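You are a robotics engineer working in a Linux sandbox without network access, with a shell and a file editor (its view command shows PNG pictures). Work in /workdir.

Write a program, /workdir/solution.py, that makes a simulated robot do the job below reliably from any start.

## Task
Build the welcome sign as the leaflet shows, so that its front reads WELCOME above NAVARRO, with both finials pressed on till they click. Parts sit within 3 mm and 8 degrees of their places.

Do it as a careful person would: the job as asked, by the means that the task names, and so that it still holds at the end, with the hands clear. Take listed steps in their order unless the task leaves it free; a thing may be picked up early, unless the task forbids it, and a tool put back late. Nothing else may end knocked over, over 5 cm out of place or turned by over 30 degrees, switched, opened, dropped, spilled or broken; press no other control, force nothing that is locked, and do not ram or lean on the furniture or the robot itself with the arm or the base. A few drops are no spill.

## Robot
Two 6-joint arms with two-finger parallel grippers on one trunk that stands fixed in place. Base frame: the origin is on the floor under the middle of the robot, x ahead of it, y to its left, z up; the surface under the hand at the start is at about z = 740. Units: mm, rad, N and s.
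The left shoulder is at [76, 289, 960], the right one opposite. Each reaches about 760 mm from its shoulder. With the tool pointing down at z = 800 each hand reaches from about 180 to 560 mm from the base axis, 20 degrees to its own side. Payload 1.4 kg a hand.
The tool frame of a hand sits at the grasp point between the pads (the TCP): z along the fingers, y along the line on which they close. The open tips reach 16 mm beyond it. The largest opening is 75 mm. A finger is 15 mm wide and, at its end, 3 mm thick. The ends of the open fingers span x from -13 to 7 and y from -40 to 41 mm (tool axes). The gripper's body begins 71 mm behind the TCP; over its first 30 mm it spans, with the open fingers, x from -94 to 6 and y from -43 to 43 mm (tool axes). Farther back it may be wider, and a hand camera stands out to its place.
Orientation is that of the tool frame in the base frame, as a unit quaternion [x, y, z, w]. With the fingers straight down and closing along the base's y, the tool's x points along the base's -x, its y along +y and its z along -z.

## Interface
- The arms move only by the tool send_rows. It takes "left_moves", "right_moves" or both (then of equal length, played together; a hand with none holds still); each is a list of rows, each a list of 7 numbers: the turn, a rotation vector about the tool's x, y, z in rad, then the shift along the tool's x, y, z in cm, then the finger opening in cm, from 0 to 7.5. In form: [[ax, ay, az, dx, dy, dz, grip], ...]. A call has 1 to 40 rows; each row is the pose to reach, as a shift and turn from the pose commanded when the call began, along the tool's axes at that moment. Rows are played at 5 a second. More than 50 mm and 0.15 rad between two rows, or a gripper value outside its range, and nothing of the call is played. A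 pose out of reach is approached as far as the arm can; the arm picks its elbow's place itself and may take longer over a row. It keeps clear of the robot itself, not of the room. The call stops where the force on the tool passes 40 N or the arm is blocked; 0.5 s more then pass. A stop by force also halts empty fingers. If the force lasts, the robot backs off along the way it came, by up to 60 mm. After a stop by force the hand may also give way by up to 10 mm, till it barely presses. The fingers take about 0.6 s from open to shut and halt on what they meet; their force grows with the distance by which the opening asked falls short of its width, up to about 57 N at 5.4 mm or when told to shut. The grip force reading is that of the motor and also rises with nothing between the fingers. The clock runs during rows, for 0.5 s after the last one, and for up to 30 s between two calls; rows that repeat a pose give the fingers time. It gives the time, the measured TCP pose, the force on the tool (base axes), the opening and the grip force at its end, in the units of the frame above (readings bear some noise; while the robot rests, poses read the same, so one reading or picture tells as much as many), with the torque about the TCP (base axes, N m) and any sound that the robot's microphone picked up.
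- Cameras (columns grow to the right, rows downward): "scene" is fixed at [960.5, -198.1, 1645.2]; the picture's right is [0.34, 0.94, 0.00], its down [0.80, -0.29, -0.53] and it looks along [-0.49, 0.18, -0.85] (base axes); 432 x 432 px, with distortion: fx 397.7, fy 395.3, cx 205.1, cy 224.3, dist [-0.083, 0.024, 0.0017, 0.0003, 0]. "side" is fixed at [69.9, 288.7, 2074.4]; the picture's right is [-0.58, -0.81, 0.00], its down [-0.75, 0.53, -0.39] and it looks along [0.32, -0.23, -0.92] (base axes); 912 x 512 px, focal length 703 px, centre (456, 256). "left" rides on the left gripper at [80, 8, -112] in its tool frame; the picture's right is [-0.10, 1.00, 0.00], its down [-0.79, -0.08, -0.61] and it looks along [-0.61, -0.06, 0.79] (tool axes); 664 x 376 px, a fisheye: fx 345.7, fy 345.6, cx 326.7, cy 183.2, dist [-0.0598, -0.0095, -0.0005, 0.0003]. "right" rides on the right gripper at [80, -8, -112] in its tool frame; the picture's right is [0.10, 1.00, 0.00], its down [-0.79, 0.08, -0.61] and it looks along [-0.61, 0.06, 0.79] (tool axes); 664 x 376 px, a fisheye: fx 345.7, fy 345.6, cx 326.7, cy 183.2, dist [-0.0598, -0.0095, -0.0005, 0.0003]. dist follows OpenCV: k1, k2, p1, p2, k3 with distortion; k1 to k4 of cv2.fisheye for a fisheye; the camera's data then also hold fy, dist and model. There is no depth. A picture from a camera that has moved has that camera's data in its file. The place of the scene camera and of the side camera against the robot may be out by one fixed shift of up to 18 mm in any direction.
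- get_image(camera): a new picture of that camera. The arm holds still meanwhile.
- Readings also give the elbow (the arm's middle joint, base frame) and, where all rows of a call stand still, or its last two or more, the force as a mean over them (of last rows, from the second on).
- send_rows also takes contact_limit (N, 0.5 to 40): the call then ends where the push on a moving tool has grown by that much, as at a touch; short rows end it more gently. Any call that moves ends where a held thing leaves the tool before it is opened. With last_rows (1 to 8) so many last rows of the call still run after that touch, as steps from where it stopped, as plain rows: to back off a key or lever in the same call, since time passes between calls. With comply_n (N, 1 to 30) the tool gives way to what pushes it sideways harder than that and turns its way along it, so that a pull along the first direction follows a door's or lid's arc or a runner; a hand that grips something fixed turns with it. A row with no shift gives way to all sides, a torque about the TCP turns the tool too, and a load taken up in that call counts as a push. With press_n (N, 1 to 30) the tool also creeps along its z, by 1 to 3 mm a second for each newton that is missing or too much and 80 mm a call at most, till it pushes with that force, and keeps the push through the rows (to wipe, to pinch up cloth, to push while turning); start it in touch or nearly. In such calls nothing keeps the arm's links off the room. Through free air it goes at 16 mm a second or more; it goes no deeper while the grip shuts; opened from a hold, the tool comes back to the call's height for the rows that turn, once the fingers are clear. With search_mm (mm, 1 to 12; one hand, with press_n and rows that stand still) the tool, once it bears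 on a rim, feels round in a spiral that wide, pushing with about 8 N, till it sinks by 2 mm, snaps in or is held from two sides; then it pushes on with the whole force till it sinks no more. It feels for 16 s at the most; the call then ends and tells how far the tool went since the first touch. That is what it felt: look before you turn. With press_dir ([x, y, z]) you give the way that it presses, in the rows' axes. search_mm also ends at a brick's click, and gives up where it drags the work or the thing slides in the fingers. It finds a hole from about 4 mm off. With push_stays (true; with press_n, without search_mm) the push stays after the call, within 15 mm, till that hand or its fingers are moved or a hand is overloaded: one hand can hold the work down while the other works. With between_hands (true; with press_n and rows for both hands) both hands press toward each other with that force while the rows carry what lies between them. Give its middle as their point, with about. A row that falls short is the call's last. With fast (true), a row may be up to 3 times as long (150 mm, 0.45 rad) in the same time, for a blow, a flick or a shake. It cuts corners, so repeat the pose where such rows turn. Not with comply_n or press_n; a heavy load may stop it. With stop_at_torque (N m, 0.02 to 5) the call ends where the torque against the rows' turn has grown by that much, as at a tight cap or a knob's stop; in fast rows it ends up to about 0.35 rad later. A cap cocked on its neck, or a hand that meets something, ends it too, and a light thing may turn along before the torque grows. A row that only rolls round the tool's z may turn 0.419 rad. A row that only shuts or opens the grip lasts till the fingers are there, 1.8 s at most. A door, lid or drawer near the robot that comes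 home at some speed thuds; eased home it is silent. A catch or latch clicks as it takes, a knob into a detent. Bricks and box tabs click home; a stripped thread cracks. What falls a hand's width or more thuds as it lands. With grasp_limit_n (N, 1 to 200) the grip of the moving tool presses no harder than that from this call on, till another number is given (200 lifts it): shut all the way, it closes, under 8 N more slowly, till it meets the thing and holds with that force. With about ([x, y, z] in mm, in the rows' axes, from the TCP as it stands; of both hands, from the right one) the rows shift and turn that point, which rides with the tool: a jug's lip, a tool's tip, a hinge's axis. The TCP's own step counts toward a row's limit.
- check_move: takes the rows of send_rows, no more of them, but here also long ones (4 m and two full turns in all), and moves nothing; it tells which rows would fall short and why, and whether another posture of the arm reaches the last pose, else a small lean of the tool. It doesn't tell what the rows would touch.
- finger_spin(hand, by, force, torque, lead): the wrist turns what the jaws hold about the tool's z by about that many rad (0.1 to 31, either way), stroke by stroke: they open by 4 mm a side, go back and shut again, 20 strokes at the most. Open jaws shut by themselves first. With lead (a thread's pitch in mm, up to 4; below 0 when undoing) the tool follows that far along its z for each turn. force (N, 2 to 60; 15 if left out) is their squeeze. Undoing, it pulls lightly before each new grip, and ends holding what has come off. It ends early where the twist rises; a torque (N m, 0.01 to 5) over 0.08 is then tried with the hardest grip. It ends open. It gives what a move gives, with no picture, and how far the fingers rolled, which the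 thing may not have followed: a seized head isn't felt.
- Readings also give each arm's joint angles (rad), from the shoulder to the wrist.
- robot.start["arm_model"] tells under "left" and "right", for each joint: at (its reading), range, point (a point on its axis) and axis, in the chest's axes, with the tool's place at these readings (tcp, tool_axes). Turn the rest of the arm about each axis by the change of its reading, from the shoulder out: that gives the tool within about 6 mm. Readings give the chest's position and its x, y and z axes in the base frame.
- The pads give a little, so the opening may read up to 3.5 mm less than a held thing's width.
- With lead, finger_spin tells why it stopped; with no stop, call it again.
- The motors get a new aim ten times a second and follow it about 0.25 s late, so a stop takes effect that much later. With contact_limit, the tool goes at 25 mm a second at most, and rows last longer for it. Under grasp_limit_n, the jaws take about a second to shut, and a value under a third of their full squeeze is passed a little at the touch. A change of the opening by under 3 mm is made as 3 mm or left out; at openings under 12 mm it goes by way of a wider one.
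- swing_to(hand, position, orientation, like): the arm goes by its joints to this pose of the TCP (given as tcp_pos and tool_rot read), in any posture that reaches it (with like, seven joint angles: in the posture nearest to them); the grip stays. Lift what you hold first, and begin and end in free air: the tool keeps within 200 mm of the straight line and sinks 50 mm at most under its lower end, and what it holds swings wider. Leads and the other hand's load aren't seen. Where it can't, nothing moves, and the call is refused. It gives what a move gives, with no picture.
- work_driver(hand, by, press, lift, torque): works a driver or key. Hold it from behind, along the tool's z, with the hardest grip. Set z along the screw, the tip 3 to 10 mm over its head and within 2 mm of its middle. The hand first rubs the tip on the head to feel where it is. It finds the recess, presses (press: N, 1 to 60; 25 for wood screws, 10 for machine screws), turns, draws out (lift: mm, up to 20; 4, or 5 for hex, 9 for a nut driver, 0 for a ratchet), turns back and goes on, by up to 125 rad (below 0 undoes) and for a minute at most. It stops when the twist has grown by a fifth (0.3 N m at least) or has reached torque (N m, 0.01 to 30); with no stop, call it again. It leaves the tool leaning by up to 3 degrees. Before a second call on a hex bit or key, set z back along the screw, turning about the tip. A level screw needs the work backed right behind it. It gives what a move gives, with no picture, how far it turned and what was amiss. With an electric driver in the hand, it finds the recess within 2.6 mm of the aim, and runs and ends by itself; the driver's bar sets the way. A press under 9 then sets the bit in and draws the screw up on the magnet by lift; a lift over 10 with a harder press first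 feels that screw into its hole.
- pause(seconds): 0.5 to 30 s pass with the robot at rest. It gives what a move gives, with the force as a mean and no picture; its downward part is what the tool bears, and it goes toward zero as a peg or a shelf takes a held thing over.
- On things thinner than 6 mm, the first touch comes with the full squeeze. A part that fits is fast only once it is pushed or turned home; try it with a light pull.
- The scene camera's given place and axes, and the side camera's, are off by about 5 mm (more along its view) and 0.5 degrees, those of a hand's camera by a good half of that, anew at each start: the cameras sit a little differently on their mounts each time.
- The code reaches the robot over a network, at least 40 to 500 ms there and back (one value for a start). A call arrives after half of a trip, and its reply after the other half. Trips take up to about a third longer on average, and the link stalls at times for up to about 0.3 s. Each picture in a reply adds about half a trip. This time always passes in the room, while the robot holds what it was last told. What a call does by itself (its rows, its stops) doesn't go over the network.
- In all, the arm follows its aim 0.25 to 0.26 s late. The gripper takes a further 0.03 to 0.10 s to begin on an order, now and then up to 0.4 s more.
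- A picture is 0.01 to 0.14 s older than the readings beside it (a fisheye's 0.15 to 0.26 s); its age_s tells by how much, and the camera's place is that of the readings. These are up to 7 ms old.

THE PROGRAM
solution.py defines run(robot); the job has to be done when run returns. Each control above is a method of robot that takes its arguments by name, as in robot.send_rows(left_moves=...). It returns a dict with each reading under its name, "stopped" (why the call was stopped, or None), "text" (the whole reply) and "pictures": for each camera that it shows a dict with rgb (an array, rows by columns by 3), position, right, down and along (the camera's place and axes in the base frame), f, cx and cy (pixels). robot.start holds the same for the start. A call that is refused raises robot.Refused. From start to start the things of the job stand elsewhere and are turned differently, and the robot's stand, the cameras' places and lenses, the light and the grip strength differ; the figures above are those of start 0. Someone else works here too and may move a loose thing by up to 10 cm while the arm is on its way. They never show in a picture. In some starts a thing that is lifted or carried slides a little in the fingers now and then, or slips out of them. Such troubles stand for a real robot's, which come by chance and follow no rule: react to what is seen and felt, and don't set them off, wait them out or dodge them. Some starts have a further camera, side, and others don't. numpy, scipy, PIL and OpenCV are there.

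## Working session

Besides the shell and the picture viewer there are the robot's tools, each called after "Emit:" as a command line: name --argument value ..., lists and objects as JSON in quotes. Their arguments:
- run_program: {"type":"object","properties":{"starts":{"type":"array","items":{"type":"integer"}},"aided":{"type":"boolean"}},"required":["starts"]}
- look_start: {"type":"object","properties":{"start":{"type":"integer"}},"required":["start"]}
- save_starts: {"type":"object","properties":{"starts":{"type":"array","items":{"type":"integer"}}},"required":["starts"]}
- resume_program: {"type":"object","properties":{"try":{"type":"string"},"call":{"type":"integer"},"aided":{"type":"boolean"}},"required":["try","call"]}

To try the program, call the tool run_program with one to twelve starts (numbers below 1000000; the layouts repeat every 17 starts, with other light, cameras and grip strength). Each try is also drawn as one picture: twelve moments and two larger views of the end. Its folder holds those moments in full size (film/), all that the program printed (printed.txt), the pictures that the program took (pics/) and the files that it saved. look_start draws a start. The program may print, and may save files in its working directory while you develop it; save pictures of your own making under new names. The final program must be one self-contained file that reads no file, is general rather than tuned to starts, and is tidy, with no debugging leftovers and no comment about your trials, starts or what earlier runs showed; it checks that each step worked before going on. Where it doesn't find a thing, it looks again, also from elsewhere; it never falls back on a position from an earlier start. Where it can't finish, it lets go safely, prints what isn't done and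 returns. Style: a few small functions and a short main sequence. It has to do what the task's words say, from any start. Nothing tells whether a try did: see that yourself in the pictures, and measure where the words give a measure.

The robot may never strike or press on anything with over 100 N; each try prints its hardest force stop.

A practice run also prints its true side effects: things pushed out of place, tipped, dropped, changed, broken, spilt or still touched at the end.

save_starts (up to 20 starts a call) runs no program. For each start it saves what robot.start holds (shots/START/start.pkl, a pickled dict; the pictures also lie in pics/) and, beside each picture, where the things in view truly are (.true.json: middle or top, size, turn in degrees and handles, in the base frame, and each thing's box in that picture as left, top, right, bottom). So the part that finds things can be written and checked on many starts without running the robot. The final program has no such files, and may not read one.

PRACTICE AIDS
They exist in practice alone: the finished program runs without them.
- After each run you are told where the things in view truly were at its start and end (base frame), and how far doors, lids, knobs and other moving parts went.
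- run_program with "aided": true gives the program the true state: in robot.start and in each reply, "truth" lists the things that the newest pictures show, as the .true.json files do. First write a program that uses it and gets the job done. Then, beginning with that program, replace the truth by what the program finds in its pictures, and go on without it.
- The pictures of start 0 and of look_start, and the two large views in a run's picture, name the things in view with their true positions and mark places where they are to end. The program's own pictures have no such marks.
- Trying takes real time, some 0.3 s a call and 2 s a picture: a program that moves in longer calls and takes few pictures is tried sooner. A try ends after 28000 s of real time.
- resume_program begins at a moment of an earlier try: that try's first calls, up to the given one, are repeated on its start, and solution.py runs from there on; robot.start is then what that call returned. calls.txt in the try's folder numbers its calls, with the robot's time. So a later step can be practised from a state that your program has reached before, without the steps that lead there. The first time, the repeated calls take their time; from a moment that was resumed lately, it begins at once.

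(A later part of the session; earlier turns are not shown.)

View /workdir/tmp/scenes1.png

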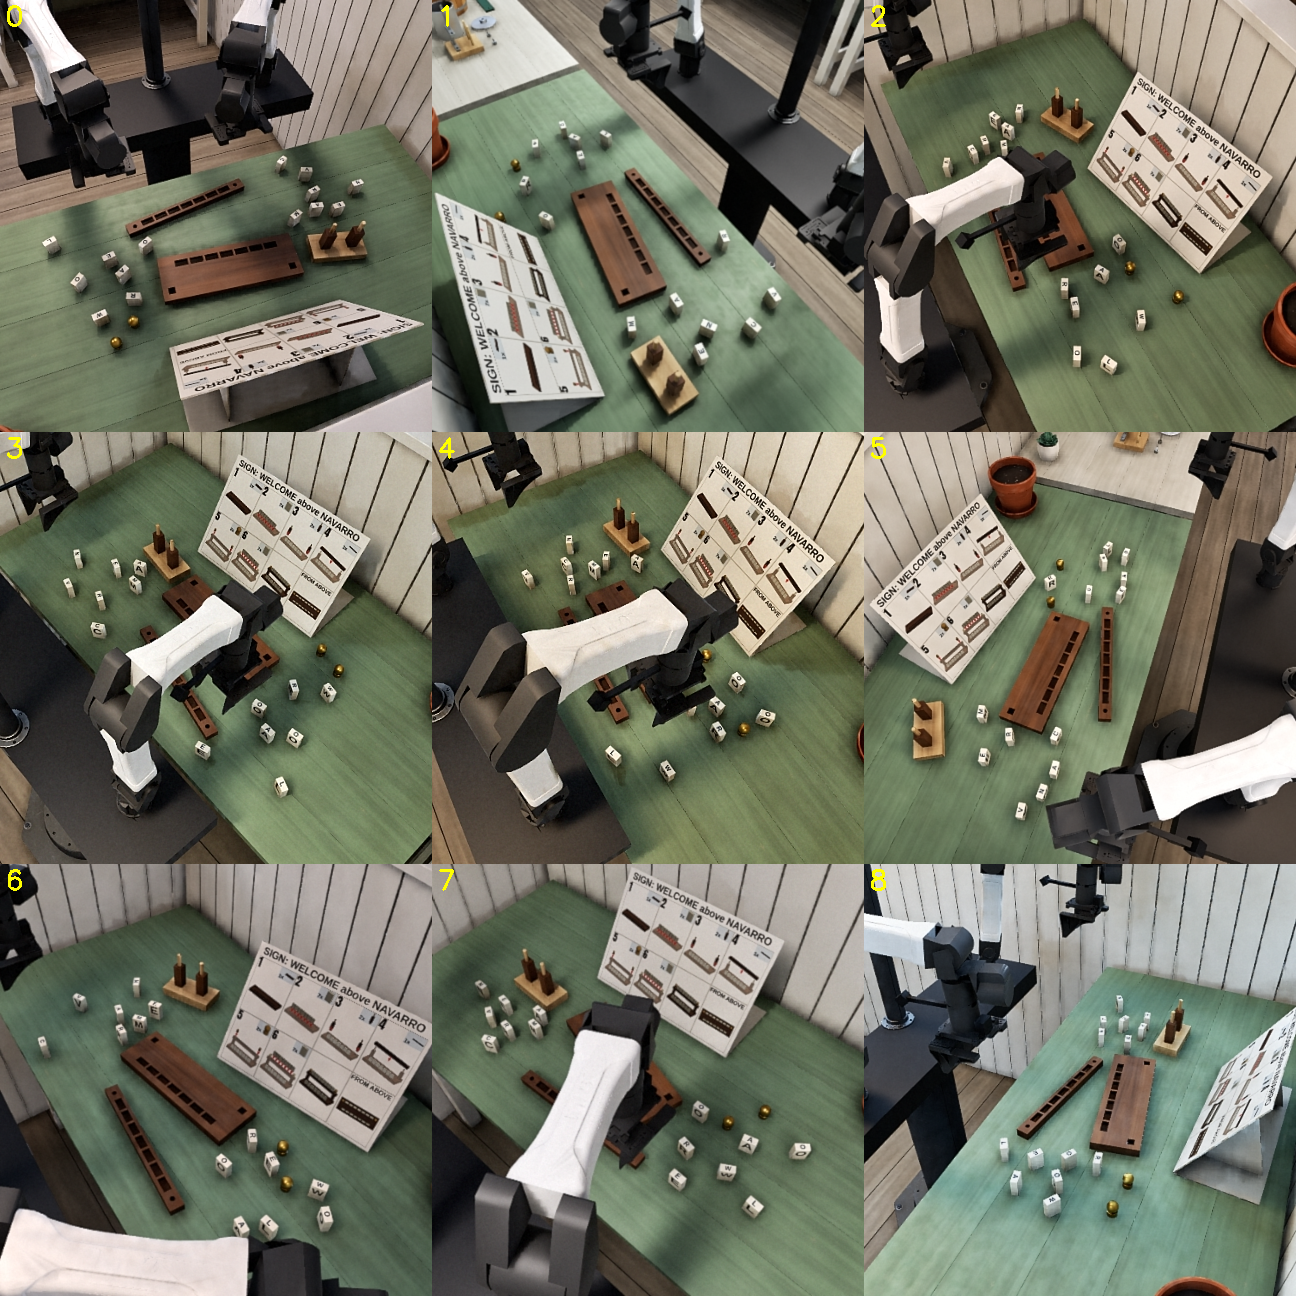

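View /workdir/tmp/scenes2.png

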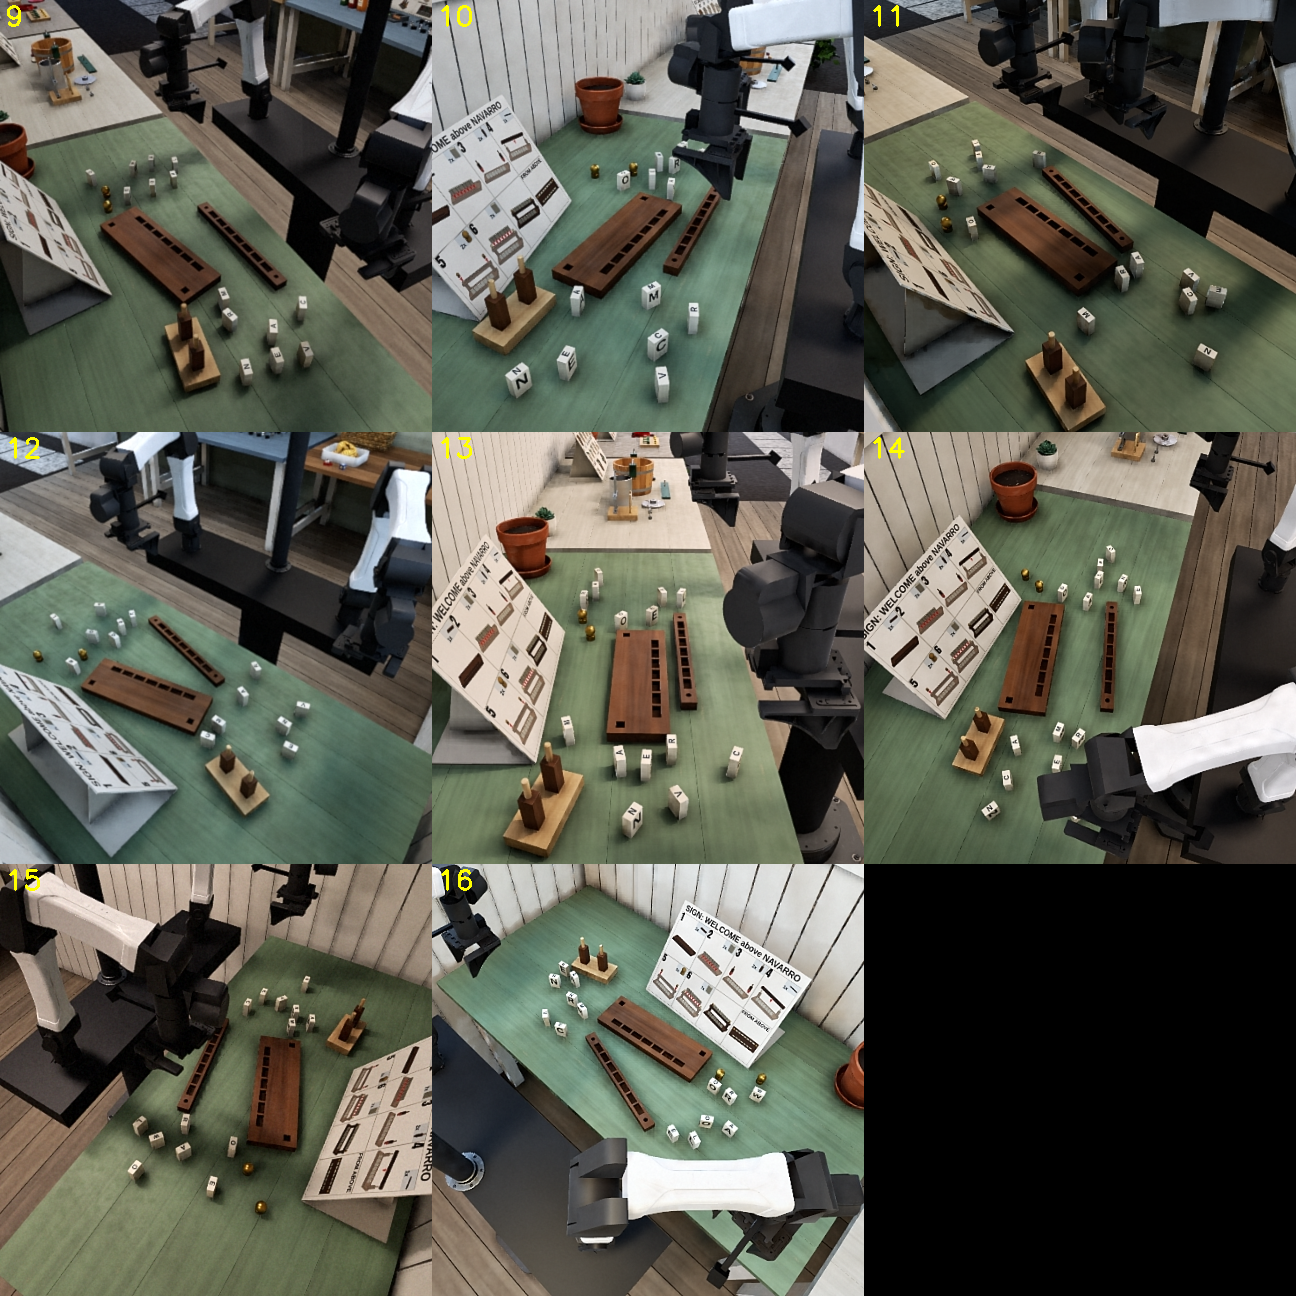

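View /workdir/tmp/a.png

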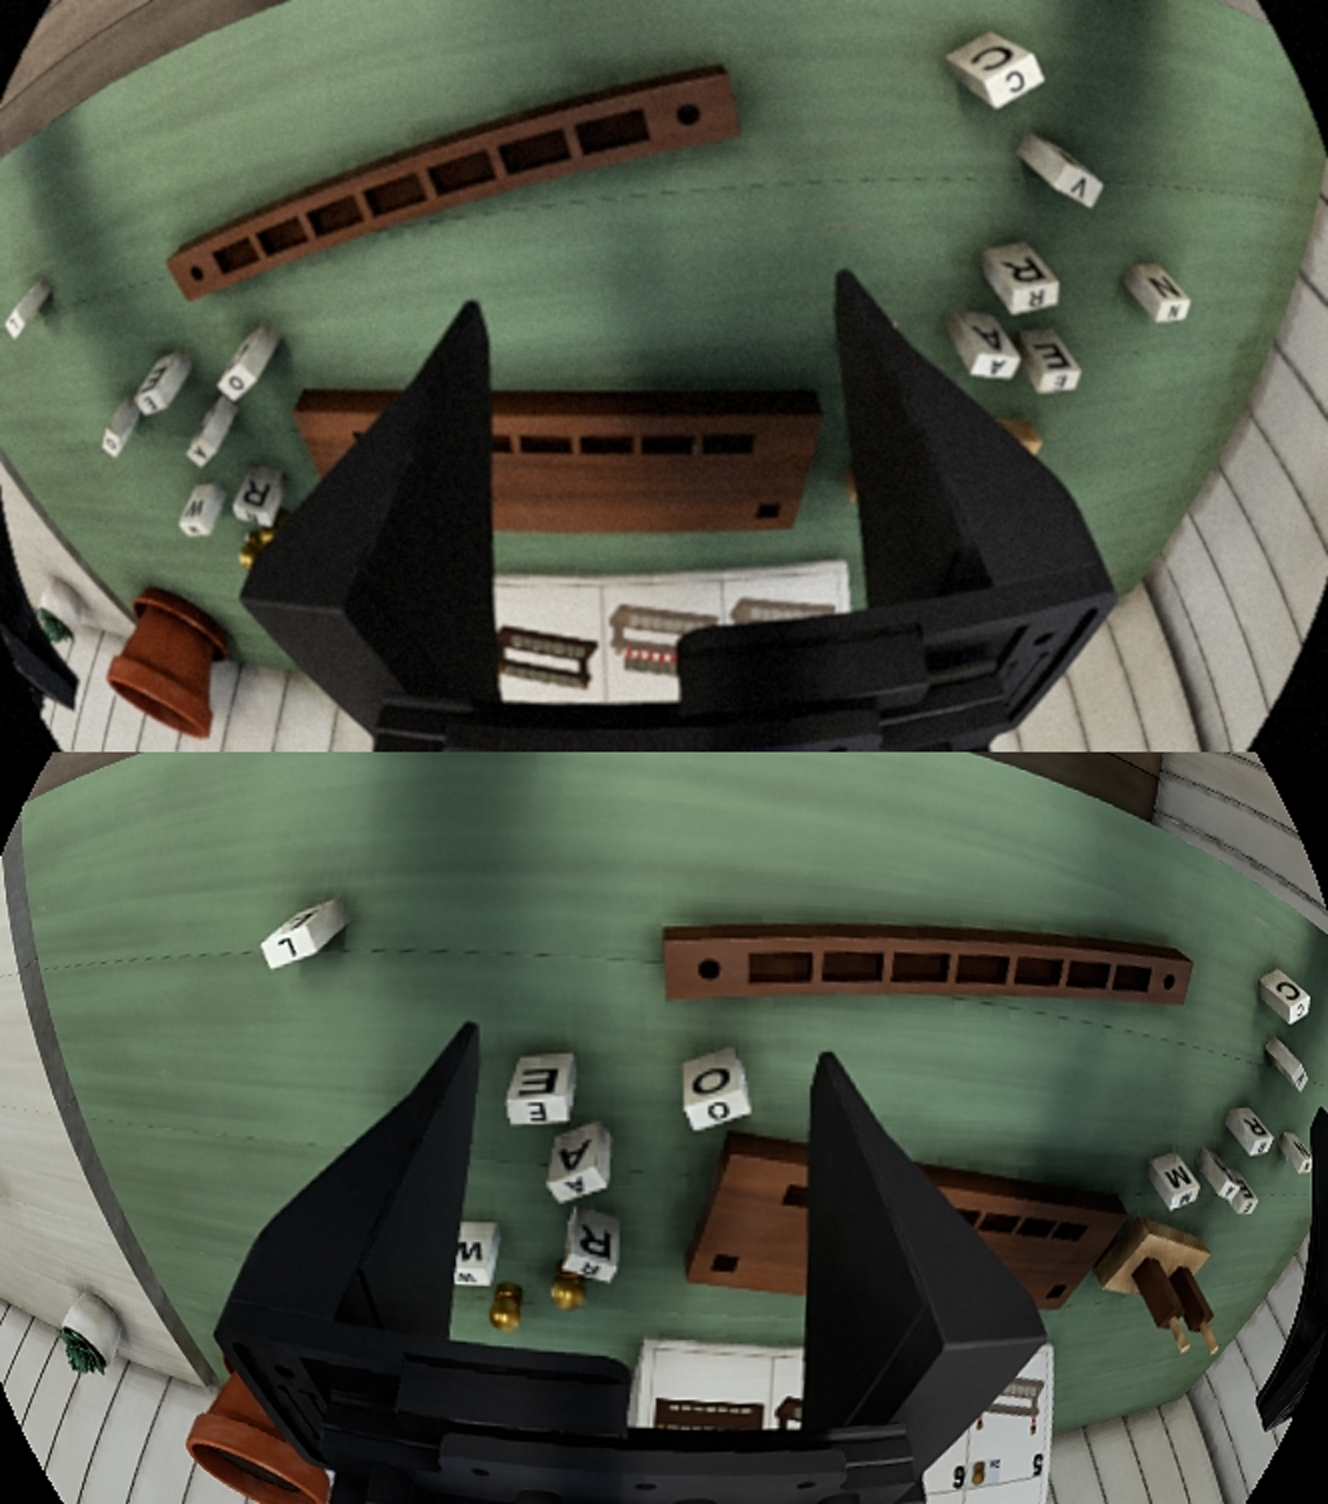

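```bash
cd /workdir; cat > solution.py <<'EOF'
import numpy as np, os, sys, time
def run(robot):
    print(os.getcwd(), os.listdir('.'), sys.version, os.cpu_count())
    print([a for a in dir(robot) if not a.startswith('_')])
    print(robot.start.keys())
    t=time.time()
    r=robot.send_rows(left_moves=[[0,0,0,0,0,1*(i+1),7.5] for i in range(5)])
    print(time.time()-t, r.keys(), list(r['pictures'].keys())); print(r['text'])
    t=time.time()
    r=robot.get_image(camera='left')
    print(time.time()-t, r.keys(), list(r['pictures'].keys())); print(r['text'])
    t=time.time()
    r=robot.check_move(left_moves=[[0,0,0,-30,0,0,7.5]])
    print(time.time()-t, r.keys()); print(r['text'])
    t=time.time()
    r=robot.swing_to(hand='left',position=[450,100,900],orientation=[0,1,0,0])
    print(time.time()-t, r.keys()); print(r['text'])
    t=time.time()
    r=robot.pause(seconds=1)
    print(time.time()-t, r.keys()); print(r['text'])
    r=robot.get_image(camera='left')
EOF
```

```text
(no output)
```

Emit:
run_program --starts '[0]'

```text
start 0: the program ran to its end; ended at 5 s after 6 calls; force stops 0; side effects: none; picture: runs/002_start0/film.png
truly, at the start (base frame, mm): sign base middle [576.0, 4.0, 753.0], turned -97.0 degrees; sign post middle [619.0, 319.0, 808.0], turned -104.0 degrees; sign post middle [602.0, 251.0, 808.0], turned -104.0 degrees; letter rail middle [365.0, -38.0, 751.0], turned -82.0 degrees; letter block middle [603.0, -322.0, 763.0], turned -83.0 degrees; letter block middle [514.0, 339.0, 763.0], turned -91.0 degrees; letter block middle [373.0, -401.0, 763.0], turned -73.0 degrees; letter block middle [320.0, 264.0, 763.0], turned -58.0 degrees; letter block middle [454.0, -175.0, 763.0], turned -63.0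 degrees; letter block middle [503.0, 218.0, 763.0], turned -69.0 degrees; letter block middle [463.0, -269.0, 763.0], turned -80.0 degrees; letter block middle [464.0, 428.0, 763.0], turned -89.0 degrees; letter block middle [513.0, -247.0, 763.0], turned -61.0 degrees; letter block middle [375.0, 314.0, 763.0], turned -112.0 degrees; letter block middle [495.0, 284.0, 763.0], turned -103.0 degrees; letter block middle [583.0, -238.0, 763.0], turned -108.0 degrees
truly, at the end (base frame, mm): sign base middle [576.0, 4.0, 753.0], turned -97.0 degrees; sign post middle [619.0, 319.0, 808.0], turned -104.0 degrees; sign post middle [602.0, 251.0, 808.0], turned -104.0 degrees; letter rail middle [365.0, -38.0, 751.0], turned -82.0 degrees; letter block middle [603.0, -322.0, 763.0], turned -83.0 degrees; letter block middle [514.0, 339.0, 763.0], turned -91.0 degrees; letter block middle [373.0, -401.0, 763.0], turned -73.0 degrees; letter block middle [320.0, 264.0, 763.0], turned -58.0 degrees; letter block middle [454.0, -175.0, 763.0], turned -63.0 degrees; letter block middle [503.0, 218.0, 763.0], turned -69.0 degrees; letter block middle [463.0, -269.0, 763.0], turned -80.0 degrees; letter block middle [464.0, 428.0, 763.0], turned -89.0 degrees; letter block middle [513.0, -247.0, 763.0], turned -61.0 degrees; letter block middle [375.0, 314.0, 763.0], turned -112.0 degrees; letter block middle [495.0, 284.0, 763.0], turned -103.0 degrees; letter block middle [583.0, -238.0, 763.0], turned -108.0 degrees
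l short: row 1 (row 1: joint 4 at its end (1 is at the shoulder); short by 162.0 mm and 0.0 rad; no clear posture reaches the last pose from here)
0.7269484996795654 dict_keys(['stopped', 'text', 't', 'left_tcp_pos', 'left_tool_rot', 'left_ft_force', 'left_wrist_torque', 'left_gripper_width', 'left_finger_force', 'left_joint angles', 'left_elbow', 'right_tcp_pos', 'right_tool_rot', 'right_ft_force', 'right_wrist_torque', 'right_gripper_width', 'right_finger_force', 'right_joint angles', 'right_elbow', 'chest position', 'chest axes', 'pictures'])
t: 3.0
left_tcp_pos: [450.7, 100.2, 901.4]
left_tool_rot: [-0.002, 1.0, -0.002, 0.003]
left_ft_force: [-7.5, 2.6, -1.3]
left_wrist_torque: [0.04, -0.01, 0.05]
left_gripper_width: 75.0
left_finger_force: 0.0
left_joint angles: [0.431, 0.89, 0.0, 0.859, 1.388, 1.569, 0.435]
left_elbow: [265.2, 206.0, 1126.2]
right_tcp_pos: [330.7, -215.4, 963.9]
right_tool_rot: [0.001, 1.0, 0.004, 0.0]
right_ft_force: [-0.5, -0.1, 0.1]
right_wrist_torque: [-0.01, 0.05, -0.02]
right_gripper_width: 75.0
right_finger_force: 0.0
right_joint angles: [0.26, 0.204, 0.0, 1.663, 1.271, 1.564, 0.26]
right_elbow: [130.8, -281.1, 1219.0]
chest position: [-0.1, 0.0, 960.0]
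chest axes: [[1.0, 0.0, 0.0], [0.0, 1.0, 0.0], [0.0, 0.0, 1.0]]
0.8262002468109131 dict_keys(['stopped', 'text', 't', 'left_tcp_pos', 'left_tool_rot', 'left_ft_force', 'left_mean force', 'left_wrist_torque', 'left_gripper_width', 'left_finger_force', 'left_joint angles', 'left_elbow', 'right_tcp_pos', 'right_tool_rot', 'right_ft_force', 'right_mean force', 'right_wrist_torque', 'right_gripper_width', 'right_finger_force', 'right_joint angles', 'right_elbow', 'chest position', 'chest axes', 'pictures'])
t: 4.5
left_tcp_pos: [450.6, 99.9, 901.6]
left_tool_rot: [-0.002, 1.0, -0.002, 0.003]
left_ft_force: [-2.9, 1.5, -0.2]
left_mean force: [-3.35, 1.31, -0.78]
left_wrist_torque: [0.01, -0.05, 0.02]
left_gripper_width: 75.0
left_finger_force: 0.1
left_joint angles: [0.431, 0.89, 0.0, 0.859, 1.388, 1.571, 0.435]
left_elbow: [264.1, 206.0, 1126.0]
right_tcp_pos: [330.7, -215.4, 963.9]
right_tool_rot: [0.001, 1.0, 0.004, 0.0]
right_ft_force: [-0.7, 0.1, -0.7]
right_mean force: [-0.23, -0.11, -0.1]
right_wrist_torque: [-0.01, 0.02, -0.01]
right_gripper_width: 75.0
right_finger_force: 0.0
right_joint angles: [0.26, 0.204, 0.0, 1.663, 1.271, 1.564, 0.26]
right_elbow: [130.8, -281.1, 1219.0]
chest position: [-0.1, 0.0, 960.0]
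chest axes: [[1.0, 0.0, 0.0], [0.0, 1.0, 0.0], [0.0, 0.0, 1.0]]
```

```bash
cd /workdir; ls -R runs | head -50; cat runs/002_start0/calls.txt | cut -c1-300; grep -v -E '^(left|right|chest)' runs/002_start0/printed.txt | cut -c1-700; cat runs/002_start0/pics/*left.json | head -c 1500
```

```text
runs:
002_start0

runs/002_start0:
calls.txt
film
film.png
pics
printed.txt
solution.py

runs/002_start0/film:
00_0s.png
01_0s.png
02_0s.png
03_0s.png
04_0s.png
05_0s.png
06_5s.png
07_5s.png
08_5s.png
09_5s.png
10_5s.png
11_5s.png

runs/002_start0/pics:
000_left.json
000_left.png
000_right.json
000_right.png
000_scene.json
000_scene.png
000_side.json
000_side.png
002_left.json
002_left.png
006_left.json
006_left.png
1 1.6 s send_rows
2 1.6 s get_image
3 1.7 s check_move
4 3.0 s swing_to
5 4.5 s pause
6 4.6 s get_image
/workdir/runs/002_start0 ['.link', 'solution.py', 'printed.txt', 'pics'] 3.13.15 (main, Aug  5 2026, 12:25:43) [GCC 15.3.0] 2
['Refused', 'start']
dict_keys(['stopped', 'text', 't', 'left_tcp_pos', 'left_tool_rot', 'left_ft_force', 'left_wrist_torque', 'left_gripper_width', 'left_finger_force', 'left_joint angles', 'left_elbow', 'right_tcp_pos', 'right_tool_rot', 'right_ft_force', 'right_wrist_torque', 'right_gripper_width', 'right_finger_force', 'right_joint angles', 'right_elbow', 'chest position', 'chest axes', 'pictures', 'arm_model'])
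0.9398519992828369 dict_keys(['stopped', 'text', 't', 'left_tcp_pos', 'left_tool_rot', 'left_ft_force', 'left_wrist_torque', 'left_gripper_width', 'left_finger_force', 'left_joint angles', 'left_elbow', 'right_tcp_pos', 'right_tool_rot', 'right_ft_force', 'right_wrist_torque', 'right_gripper_width', 'right_finger_force', 'right_joint angles', 'right_elbow', "left joints allow a turn about the tool's z of", 'chest position', 'chest axes', 'pictures']) []
t: 1.6
0.7900955677032471 dict_keys(['stopped', 'text', 'taken', 'pictures']) ['left']
taken
0.12142014503479004 dict_keys(['stopped', 'text', 'left hand would fall short', 'pictures'])
0.7269484996795654 dict_keys(['stopped', 'text', 't', 'left_tcp_pos', 'left_tool_rot', 'left_ft_force', 'left_wrist_torque', 'left_gripper_width', 'left_finger_force', 'left_joint angles', 'left_elbow', 'right_tcp_pos', 'right_tool_rot', 'right_ft_force', 'right_wrist_torque', 'right_gripper_width', 'right_finger_force', 'right_joint angles', 'right_elbow', 'chest position', 'chest axes', 'pictures'])
t: 3.0
0.8262002468109131 dict_keys(['stopped', 'text', 't', 'left_tcp_pos', 'left_tool_rot', 'left_ft_force', 'left_mean force', 'left_wrist_torque', 'left_gripper_width', 'left_finger_force', 'left_joint angles', 'left_elbow', 'right_tcp_pos', 'right_tool_rot', 'right_ft_force', 'right_mean force', 'right_wrist_torque', 'right_gripper_width', 'right_finger_force', 'right_joint angles', 'right_elbow', 'chest position', 'chest axes', 'pictures'])
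t: 4.5
{"position": [242.4, 99.3, 1074.8], "right": [0.0955, 0.9954, 0.0056], "down": [0.786, -0.0788, 0.6131], "along": [0.6108, -0.0542, -0.79], "f": 345.7, "cx": 326.7, "cy": 183.2, "fy": 345.6, "dist": [-0.0598, -0.0095, -0.0005, 0.0003], "model": "fisheye", "age_s": 0.212}{"position": [242.5, 99.3, 1026.8], "right": [0.0948, 0.9955, 0.0031], "down": [0.7835, -0.0766, 0.6167], "along": [0.6142, -0.056, -0.7872], "f": 345.7, "cx": 326.7, "cy": 183.2, "fy": 345.6, "dist": [-0.0598, -0.0095, -0.0005, 0.0003], "model": "fisheye", "age_s": 0.226}{"position": [370.3, 107.9, 1012.7], "right": [0.0943, 0.9955, -0.0019], "down": [0.7839, -0.073, 0.6165], "along": [0.6137, -0.0597, -0.7873], "f": 345.7, "cx": 326.7, "cy": 183.2, "fy": 345.6, "dist": [-0.0598, -0.0095, -0.0005, 0.0003], "model": "fisheye", "age_s": 0.208}
```

```bash
mkdir -p /workdir/dev; cd /workdir/dev; cat > k0.py <<'EOF'
import numpy as np, pickle
from scipy.spatial.transform import Rotation as Rot
np.set_printoptions(precision=2,suppress=True,linewidth=150)
def rv(v): return Rot.from_rotvec(v).as_matrix()
def T(R=None,p=(0,0,0)):
    M=np.eye(4)
    if R is not None: M[:3,:3]=R
    M[:3,3]=p; return M
J=[0,1,3,4,5,6]
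class Kin:
    def __init__(s,start,hand):
        m=start['arm_model'][hand]
        s.at=np.array(m['at'])[J]; s.lim=np.array(m['range'])[J]
        c=np.array(start['chest position'])
        s.pt=np.array(m['point'])[J]+c; s.ax=np.array(m['axis'])[J]; s.ax/=np.linalg.norm(s.ax,axis=1)[:,None]
        s.home=T(Rot.from_matrix(np.array(m['tool_axes']).T).as_matrix(),np.array(m['tcp'])+c)
    def fk(s,q,jac=False):
        M=np.eye(4); A=[];P=[]
        for a,p,d in zip(s.ax,s.pt,q-s.at):
            A.append(M[:3,:3]@a);P.append(M[:3,:3]@p+M[:3,3])
            R=rv(a*d); M=M@T(R,p-R@p)
        M=M@s.home
        if jac:
            A=np.array(A);P=np.array(P)
            return M,np.vstack([np.cross(A,M[:3,3]-P).T,A.T]),P
        return M
    def ik(s,G,q=None):
        q=(s.at if q is None else q).copy()
        w=np.array([1,1,1,200,200,200.])
        for i in range(60):
            M,Jm,_=s.fk(q,True)
            e=np.r_[G[:3,3]-M[:3,3],Rot.from_matrix(G[:3,:3]@M[:3,:3].T).as_rotvec()]*w
            if np.linalg.norm(e)<0.05: break
            Jw=Jm*w[:,None]
            d=np.linalg.solve(Jw.T@Jw+25*np.eye(6),Jw.T@e)
            d*=min(1,0.4/np.abs(d).max())
            q=np.clip(q+d,s.lim[:,0],s.lim[:,1])
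        return q,np.linalg.norm(e)
def tool(yaw=0,lean=0,roll=0):
    "degrees; yaw about z, lean outward about tool y, roll about tool z"
    return rv([0,0,np.radians(yaw)])@rv([0,-np.radians(lean),0])@np.diag([-1.,1,-1])@rv([0,0,np.radians(roll)])
if __name__=='__main__':
    s=pickle.load(open('../shots/0/start.pkl','rb'))
    for h in('left','right'):
        k=Kin(s,h)
        M,Jm,P=k.fk(np.array([0,0,np.pi/2,0,np.pi/2,0]),True); print(M,P,Jm[3:].T)
    k=Kin(s,'left')
    for z in (776,800,830,880,930):
      for yaw in (0,90):
        out=[]
        for lean in (0,10,20,30,40,50,60,75,90):
            ok=[];q=None
            R=tool(0,lean,yaw)
            for x in range(200,900,10):
                q,e=k.ik(T(R,[x,300,z]))
                if e<0.2 and q[2]>0.25 and abs(q[3])<1.5: ok.append(x)
            out.append(f'{lean}:{min(ok)}-{max(ok)}' if ok else '-')
        print(z,yaw,out)
EOF
python3 k0.py
```

```text
[[  -0.      0.      1.    565.22]
 [   0.      1.     -0.    299.97]
 [  -1.      0.     -0.   1240.08]
 [   0.      0.      0.      1.  ]] [[  59.9   300.    919.1 ]
 [  79.9   299.98  960.  ]
 [  79.96  299.96 1224.01]
 [ 324.9   299.91 1284.04]
 [ 398.94  299.97 1323.58]
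 [ 434.2   299.97 1284.02]] [[ 0.  0. -1.]
 [ 0.  1.  0.]
 [ 0.  1. -0.]
 [ 0.  1. -0.]
 [ 0. -0.  1.]
 [-1.  0.  0.]]
[[  -0.     -0.      1.    565.19]
 [   0.      1.      0.   -299.97]
 [  -1.      0.     -0.   1239.96]
 [   0.      0.      0.      1.  ]] [[  59.9  -300.    919.1 ]
 [  79.89 -299.93  960.  ]
 [  79.89 -299.97 1223.98]
 [ 324.91 -299.94 1283.97]
 [ 398.91 -300.04 1323.49]
 [ 434.21 -300.03 1283.95]] [[ 0.  0.  1.]
 [-0.  1.  0.]
 [-0.  1. -0.]
 [-0.  1. -0.]
 [-0. -0. -1.]
 [ 1.  0. -0.]]
776 0 ['0:200-540', '10:200-590', '20:200-630', '30:240-670', '40:290-710', '50:330-750', '60:360-780', '75:520-810', '90:650-810']
776 90 ['0:200-590', '10:200-630', '20:230-670', '30:280-710', '40:320-740', '50:340-770', '60:420-790', '75:200-810', '90:200-800']
800 0 ['0:200-540', '10:200-580', '20:200-630', '30:210-670', '40:270-710', '50:320-750', '60:360-780', '75:490-810', '90:640-820']
800 90 ['0:200-580', '10:200-630', '20:210-670', '30:260-710', '40:310-740', '50:350-770', '60:400-800', '75:200-810', '90:200-800']
830 0 ['0:200-530', '10:200-580', '20:200-620', '30:200-660', '40:230-710', '50:300-740', '60:350-780', '75:450-810', '90:620-820']
830 90 ['0:200-580', '10:200-620', '20:200-660', '30:210-700', '40:290-740', '50:340-770', '60:370-800', '75:200-820', '90:200-810']
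880 0 ['0:200-520', '10:200-560', '20:200-610', '30:200-650', '40:200-690', '50:210-740', '60:300-770', '75:390-810', '90:570-830']
880 90 ['0:200-560', '10:200-610', '20:200-650', '30:200-690', '40:200-730', '50:200-770', '60:360-800', '75:200-820', '90:200-820']
930 0 ['0:200-480', '10:200-540', '20:200-590', '30:200-630', '40:200-680', '50:200-720', '60:230-760', '75:350-810', '90:470-830']
930 90 ['0:200-530', '10:200-590', '20:200-630', '30:200-680', '40:200-720', '50:200-760', '60:200-790', '75:200-820', '90:200-830']
```

```bash
cd /workdir; cat > solution.py <<'EOF'
import sys; sys.path.insert(0,'/workdir/dev')
from k0 import *
def run(robot):
    log=[]
    def view(h,p,yaw,lean,roll=0,extra=(),grip=None):
        R=tool(yaw,lean,roll)
        try: r=robot.swing_to(hand=h,position=list(map(float,p)),orientation=Rot.from_matrix(R).as_quat().tolist())
        except robot.Refused as e: print('refused',p,yaw,lean,e); return
        r=robot.pause(seconds=0.5)
        pic=robot.get_image(camera=h)['pictures'][h]
        print(len(log),h,p,yaw,lean,roll,r['stopped'],np.array(r[h+'_tcp_pos'])-p, np.degrees(Rot.from_matrix(Rot.from_quat(r[h+'_tool_rot']).as_matrix()@R.T).as_rotvec()),r[h+'_ft_force'])
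        log.append(dict(hand=h,r=r,pic=pic,extra={c:robot.get_image(camera=c)['pictures'][c] for c in extra}))
    view('left',[380,60,860],0,0)
    view('left',[380,60,800],0,0,extra=('scene','side'))
    view('left',[370,-30,800],0,0)
    view('left',[400,60,800],0,20)
    view('left',[400,60,860],0,0)
    view('left',[560,100,860],0,30)
    view('left',[560,100,800],0,30,extra=('scene','side'))
    view('left',[620,130,810],0,35)
    view('left',[580,20,810],-20,30)
    view('left',[560,100,900],0,30)
    view('left',[560,280,900],0,30)
    view('left',[570,290,860],0,50,extra=('scene','side'))
    view('left',[480,300,900],0,20)
    view('left',[480,300,830],0,20)
    view('left',[330,264,830],20,20)
    view('left',[330,264,950],0,0)
    view('right',[380,-150,860],0,0)
    view('right',[380,-150,800],0,0)
    view('right',[460,-180,830],20,20)
    view('right',[580,-100,830],10,30)
    view('right',[600,-260,830],0,30)
    view('right',[650,-280,830],0,35,extra=('scene','side'))
    view('right',[640,-280,900],0,35)
    view('right',[400,-280,950],0,0)
    pickle.dump(log,open('log.pkl','wb'))
EOF
```

```text
(no output)
```

Emit:
run_program --starts '[0]'

```text
start 0: the program ran to its end; ended at 52 s after 80 calls; force stops 0; side effects: none; picture: runs/003_start0/film.png
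truly, at the start (base frame, mm): sign base middle [576.0, 4.0, 753.0], turned -97.0 degrees; sign post middle [619.0, 319.0, 808.0], turned -104.0 degrees; sign post middle [602.0, 251.0, 808.0], turned -104.0 degrees; letter rail middle [365.0, -38.0, 751.0], turned -82.0 degrees; letter block middle [603.0, -322.0, 763.0], turned -83.0 degrees; letter block middle [514.0, 339.0, 763.0], turned -91.0 degrees; letter block middle [373.0, -401.0, 763.0], turned -73.0 degrees; letter block middle [320.0, 264.0, 763.0], turned -58.0 degrees; letter block middle [454.0, -175.0, 763.0], turned -63.0 degrees; letter block middle [503.0, 218.0, 763.0], turned -69.0 degrees; letter block middle [463.0, -269.0, 763.0], turned -80.0 degrees; letter block middle [464.0, 428.0, 763.0], turned -89.0 degrees; letter block middle [513.0, -247.0, 763.0], turned -61.0 degrees; letter block middle [375.0, 314.0, 763.0], turned -112.0 degrees; letter block middle [495.0, 284.0, 763.0], turned -103.0 degrees; letter block middle [583.0, -238.0, 763.0], turned -108.0 degrees
truly, at the end (base frame, mm): sign base middle [576.0, 4.0, 753.0], turned -97.0 degrees; sign post middle [619.0, 319.0, 808.0], turned -104.0 degrees; sign post middle [602.0, 251.0, 808.0], turned -104.0 degrees; letter rail middle [351.0, -134.0, 751.0], turned -82.0 degrees; letter block middle [603.0, -322.0, 763.0], turned -83.0 degrees; letter block middle [514.0, 339.0, 763.0], turned -91.0 degrees; letter block middle [373.0, -401.0, 763.0], turned -73.0 degrees; letter block middle [320.0, 264.0, 763.0], turned -58.0 degrees; letter block middle [454.0, -175.0, 763.0], turned -63.0 degrees; letter block middle [503.0, 218.0, 763.0], turned -69.0 degrees; letter block middle [463.0, -269.0, 763.0], turned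 -80.0 degrees; letter block middle [464.0, 428.0, 763.0], turned -89.0 degrees; letter block middle [513.0, -247.0, 763.0], turned -61.0 degrees; letter block middle [375.0, 314.0, 763.0], turned -112.0 degrees; letter block middle [495.0, 284.0, 763.0], turned -103.0 degrees; letter block middle [583.0, -238.0, 763.0], turned -108.0 degrees
0 left [380, 60, 860] 0 0 0 None [-1.  -0.3 -1.7] [0.46 0.11 0.23] [0.0, -0.1, -0.5]
1 left [380, 60, 800] 0 0 0 None [-0.4 -1.2  1.4] [ 0.34 -0.23  0.23] [-0.4, 0.7, 0.2]
2 left [370, -30, 800] 0 0 0 None [ 0.4 -1.4  1.8] [-0.34 -0.57 -0.11] [-3.2, 2.1, 0.2]
3 left [400, 60, 800] 0 20 0 None [ 0.3 -0.8 -2.2] [0.11 0.19 0.02] [1.9, -1.8, -0.4]
4 left [400, 60, 860] 0 0 0 None [-0.9  0.3  0.9] [ 0.23 -0.34  0.11] [-3.1, 1.4, -0.1]
5 left [560, 100, 860] 0 30 0 None [0.1 1.1 0.6] [0.05 0.09 0.25] [-2.5, 1.4, 0.6]
6 left [560, 100, 800] 0 30 0 None [0.7 0.6 0.5] [0.08 0.34 0.14] [0.8, -1.0, -0.1]
7 left [620, 130, 810] 0 35 0 None [0.5 0.3 2. ] [-0.07 -0.17  0.22] [-2.4, 0.3, -0.7]
8 left [580, 20, 810] -20 30 0 None [-0.6 -1.3  2.4] [-0.12 -0.22 -0.16] [-4.3, 0.8, -0.4]
9 left [560, 100, 900] 0 30 0 None [1.2 0.  3.3] [-0.22 -0.49 -0.06] [0.5, 0.2, 0.6]
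10 left [560, 280, 900] 0 30 0 None [ 0.8  1.5 -1.7] [0.24 0.34 0.42] [2.7, 0.4, -0.1]
11 left [570, 290, 860] 0 50 0 None [ 0.9 -1.1 -1.4] [ 0.01 -0.05  0.26] [2.8, 0.1, 0.3]
12 left [480, 300, 900] 0 20 0 None [-0.8 -0.4 -1.8] [ 0.02  0.42 -0.11] [-0.3, -0.4, -0.8]
13 left [480, 300, 830] 0 20 0 None [ 0.1 -0.3  0.9] [ 0.04 -0.04 -0.23] [0.2, -1.0, 0.1]
14 left [330, 264, 830] 20 20 0 None [ 0.4 -0.3 -1.2] [ 0.09  0.27 -0.22] [2.1, -0.4, -0.8]
15 left [330, 264, 950] 0 0 0 None [-1.2 -0.1 -0.9] [ 0.23 -0.11 -0.11] [-1.5, -1.0, -1.2]
16 right [380, -150, 860] 0 0 0 None [-1.7 -0.1 -1.7] [0.11 0.23 0.  ] [-0.7, -0.6, -1.1]
17 right [380, -150, 800] 0 0 0 None [0.4 1.1 1. ] [ 0.34 -0.34  0.  ] [-0.7, 0.5, 0.6]
18 right [460, -180, 830] 20 20 0 None [-0.4 -0.5 -2. ] [-0.13  0.23 -0.26] [1.0, 0.6, -0.9]
19 right [580, -100, 830] 10 30 0 None [0.3 0.1 2.1] [ 0.18 -0.12  0.02] [-3.3, -1.1, -0.3]
20 right [600, -260, 830] 0 30 0 None [-0.6 -0.9 -3.5] [-0.3   0.34 -0.2 ] [1.9, 0.2, -0.9]
21 right [650, -280, 830] 0 35 0 None [1.8 0.5 3.4] [-0.11 -0.64 -0.03] [-2.7, -0.5, 1.1]
22 right [640, -280, 900] 0 35 0 None [-0.2  0.2 -2. ] [-0.22  0.2  -0.07] [-0.8, -1.0, -1.1]
23 right [400, -280, 950] 0 0 0 None [-1.4 -1.5 -0.1] [-0.11  0.34  0.  ] [0.6, -0.4, -0.3]
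```

```bash
cd /workdir; cat > dev/mont.py <<'EOF'
import cv2,numpy as np
def mont(ims,cols,path,labels=None,scale=1):
    h=max(i.shape[0] for i in ims); w=max(i.shape[1] for i in ims)
    out=[]
    for k,i in enumerate(ims):
        c=np.zeros((h,w,3),np.uint8); c[:i.shape[0],:i.shape[1]]=i[:,:,::-1] if i.ndim==3 else i[:,:,None]
        if scale!=1: c=cv2.resize(c,None,fx=scale,fy=scale,interpolation=cv2.INTER_CUBIC if scale>1 else cv2.INTER_AREA)
        if labels is not None: cv2.putText(c,str(labels[k]),(4,16),0,0.55,(0,255,255),1,cv2.LINE_AA)
        out.append(c)
    while len(out)%cols: out.append(out[0]*0)
    cv2.imwrite(path,np.vstack([np.hstack(out[r:r+cols]) for r in range(0,len(out),cols)]))
EOF
cd dev; python3 - <<'EOF'
import pickle
from mont import *
L=pickle.load(open('../runs/003_start0/log.pkl','rb'))
ix=[1,2,6,7,11,13,18,21]
mont([L[i]['pic']['rgb'] for i in ix],2,'../tmp/a.png',ix)
EOF
```

```text
(no output)
```

View /workdir/tmp/a.png

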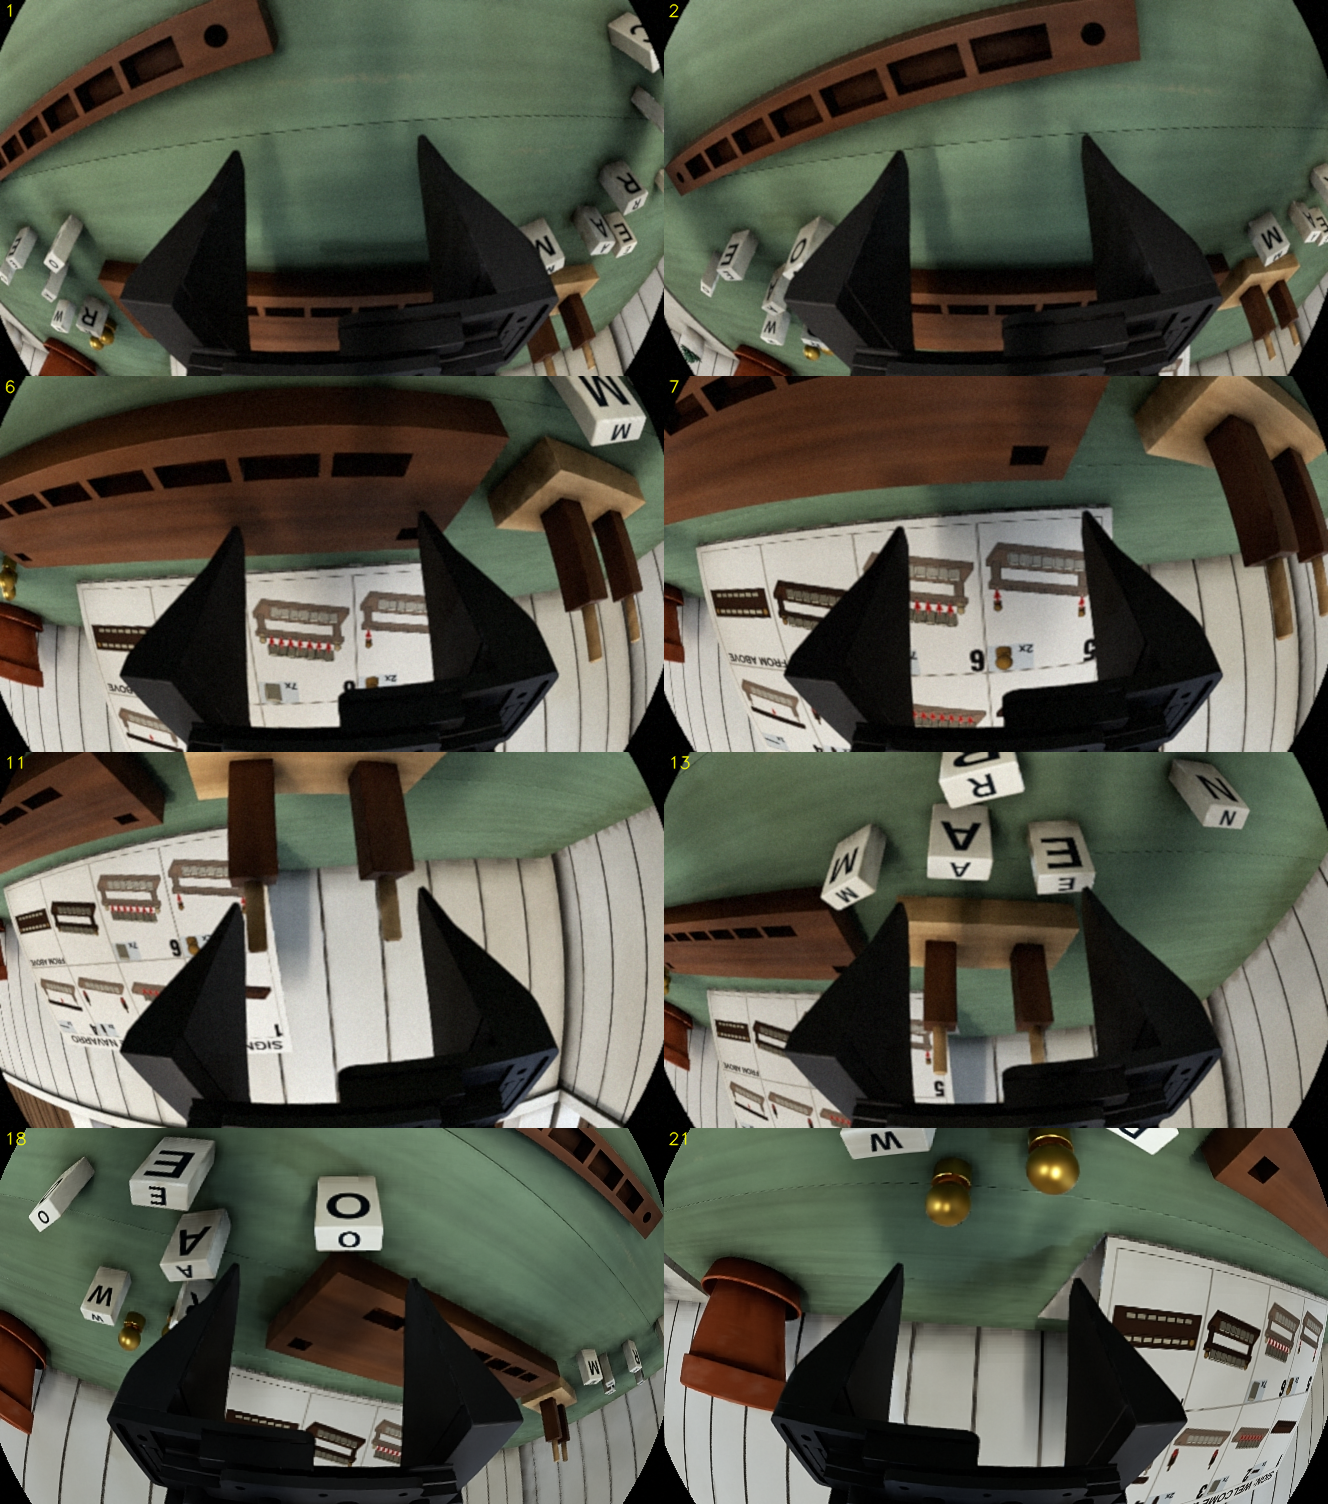

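```bash
cd /workdir/dev; cat > c0.py <<'EOF'
from k0 import *
import cv2
from mont import mont
class Cam:
    def __init__(s,pic,pose=None):
        s.rgb=pic['rgb']; s.f=np.array([pic['f'],pic.get('fy',pic['f'])]); s.c=np.array([pic['cx'],pic['cy']])
        s.model=pic.get('model'); s.k=np.array(pic.get('dist',np.zeros(5)))
        R=Rot.from_matrix(np.array([pic['right'],pic['down'],pic['along']]).T).as_matrix()
        s.pose=T(R,pic['position']) if pose is None else pose
    def px(s,Pc):
        x,y,z=np.moveaxis(Pc,-1,0)
        if s.model=='fisheye':
            r=np.hypot(x,y)+1e-12; t=np.arctan2(r,z); t2=t*t
            g=t*(1+t2*(s.k[0]+t2*(s.k[1]+t2*(s.k[2]+t2*s.k[3]))))/r
            return np.stack([x*g,y*g],-1)*s.f+s.c
        x=x/z;y=y/z;r2=x*x+y*y;k=s.k
        g=1+r2*(k[0]+r2*(k[1]+r2*k[4]))
        return np.stack([x*g+2*k[2]*x*y+k[3]*(r2+2*x*x),y*g+k[2]*(r2+2*y*y)+2*k[3]*x*y],-1)*s.f+s.c
    def proj(s,P): return s.px((np.asarray(P,float)-s.pose[:3,3])@s.pose[:3,:3])
    def rayc(s,uv):
        d=(np.asarray(uv,float)-s.c)/s.f
        if s.model=='fisheye':
            td=np.linalg.norm(d,axis=-1)+1e-12; t=td.copy()
            for _ in range(12):
                t2=t*t; t=td/(1+t2*(s.k[0]+t2*(s.k[1]+t2*(s.k[2]+t2*s.k[3]))))
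            return np.concatenate([d*(np.sin(t)/td)[...,None],np.cos(t)[...,None]],-1)
        x=d.copy()
        for _ in range(12):
            x+=d-(s.px(np.concatenate([x,np.ones_like(x[...,:1])],-1))-s.c)/s.f
        v=np.concatenate([x,np.ones_like(x[...,:1])],-1); return v/np.linalg.norm(v,axis=-1,keepdims=True)
    def ray(s,uv): return s.rayc(uv)@s.pose[:3,:3].T
    def hit(s,uv,z):
        d=s.ray(uv); return s.pose[:3,3]+d*((z-s.pose[2,3])/d[...,2])[...,None]
    def rect(s,M,x0,x1,y0,y1,res,img=None):
        X,Y=np.meshgrid(np.arange(x0,x1,res),np.arange(y0,y1,res))
        P=np.stack([X,Y,0*X],-1)@M[:3,:3].T+M[:3,3]
        uv=s.proj(P).astype(np.float32)
        return cv2.remap(s.rgb if img is None else img,uv[...,0],uv[...,1],cv2.INTER_CUBIC)
def ap(M,P): return np.asarray(P,float)@M[:3,:3].T+M[:3,3]
def Rz(d): return rv([0,0,np.radians(d)])
EOF
python3 - <<'EOF'
from c0 import *
L=pickle.load(open('../runs/003_start0/log.pkl','rb'))
ims=[]
for i in (5,6,8,9,19):
    c=Cam(L[i]['pic']); ims.append(c.rect(T(Rz(-97),[576,4,766]),-220,220,-90,90,0.7)[::-1])
for i in (0,2,4):
    c=Cam(L[i]['pic']); ims.append(c.rect(T(Rz(-82),[351,-134,762]),-220,220,-90,90,0.7)[::-1])
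mont(ims,2,'../tmp/a.png')
ims=[]
for i in (1,6,11,21):
    for cam in('scene','side'):
        c=Cam(L[i]['extra'][cam]); h=L[i]['hand']; u,v=c.proj(np.array(L[i]['r'][h+'_tcp_pos'])+[-60,0,60]).astype(int)
        ims.append(cv2.copyMakeBorder(c.rgb,100,100,100,100,0)[v+20:v+180,u+20:u+180])
mont(ims,4,'../tmp/b.png',scale=2.2)
EOF
```

```text
(no output)
```

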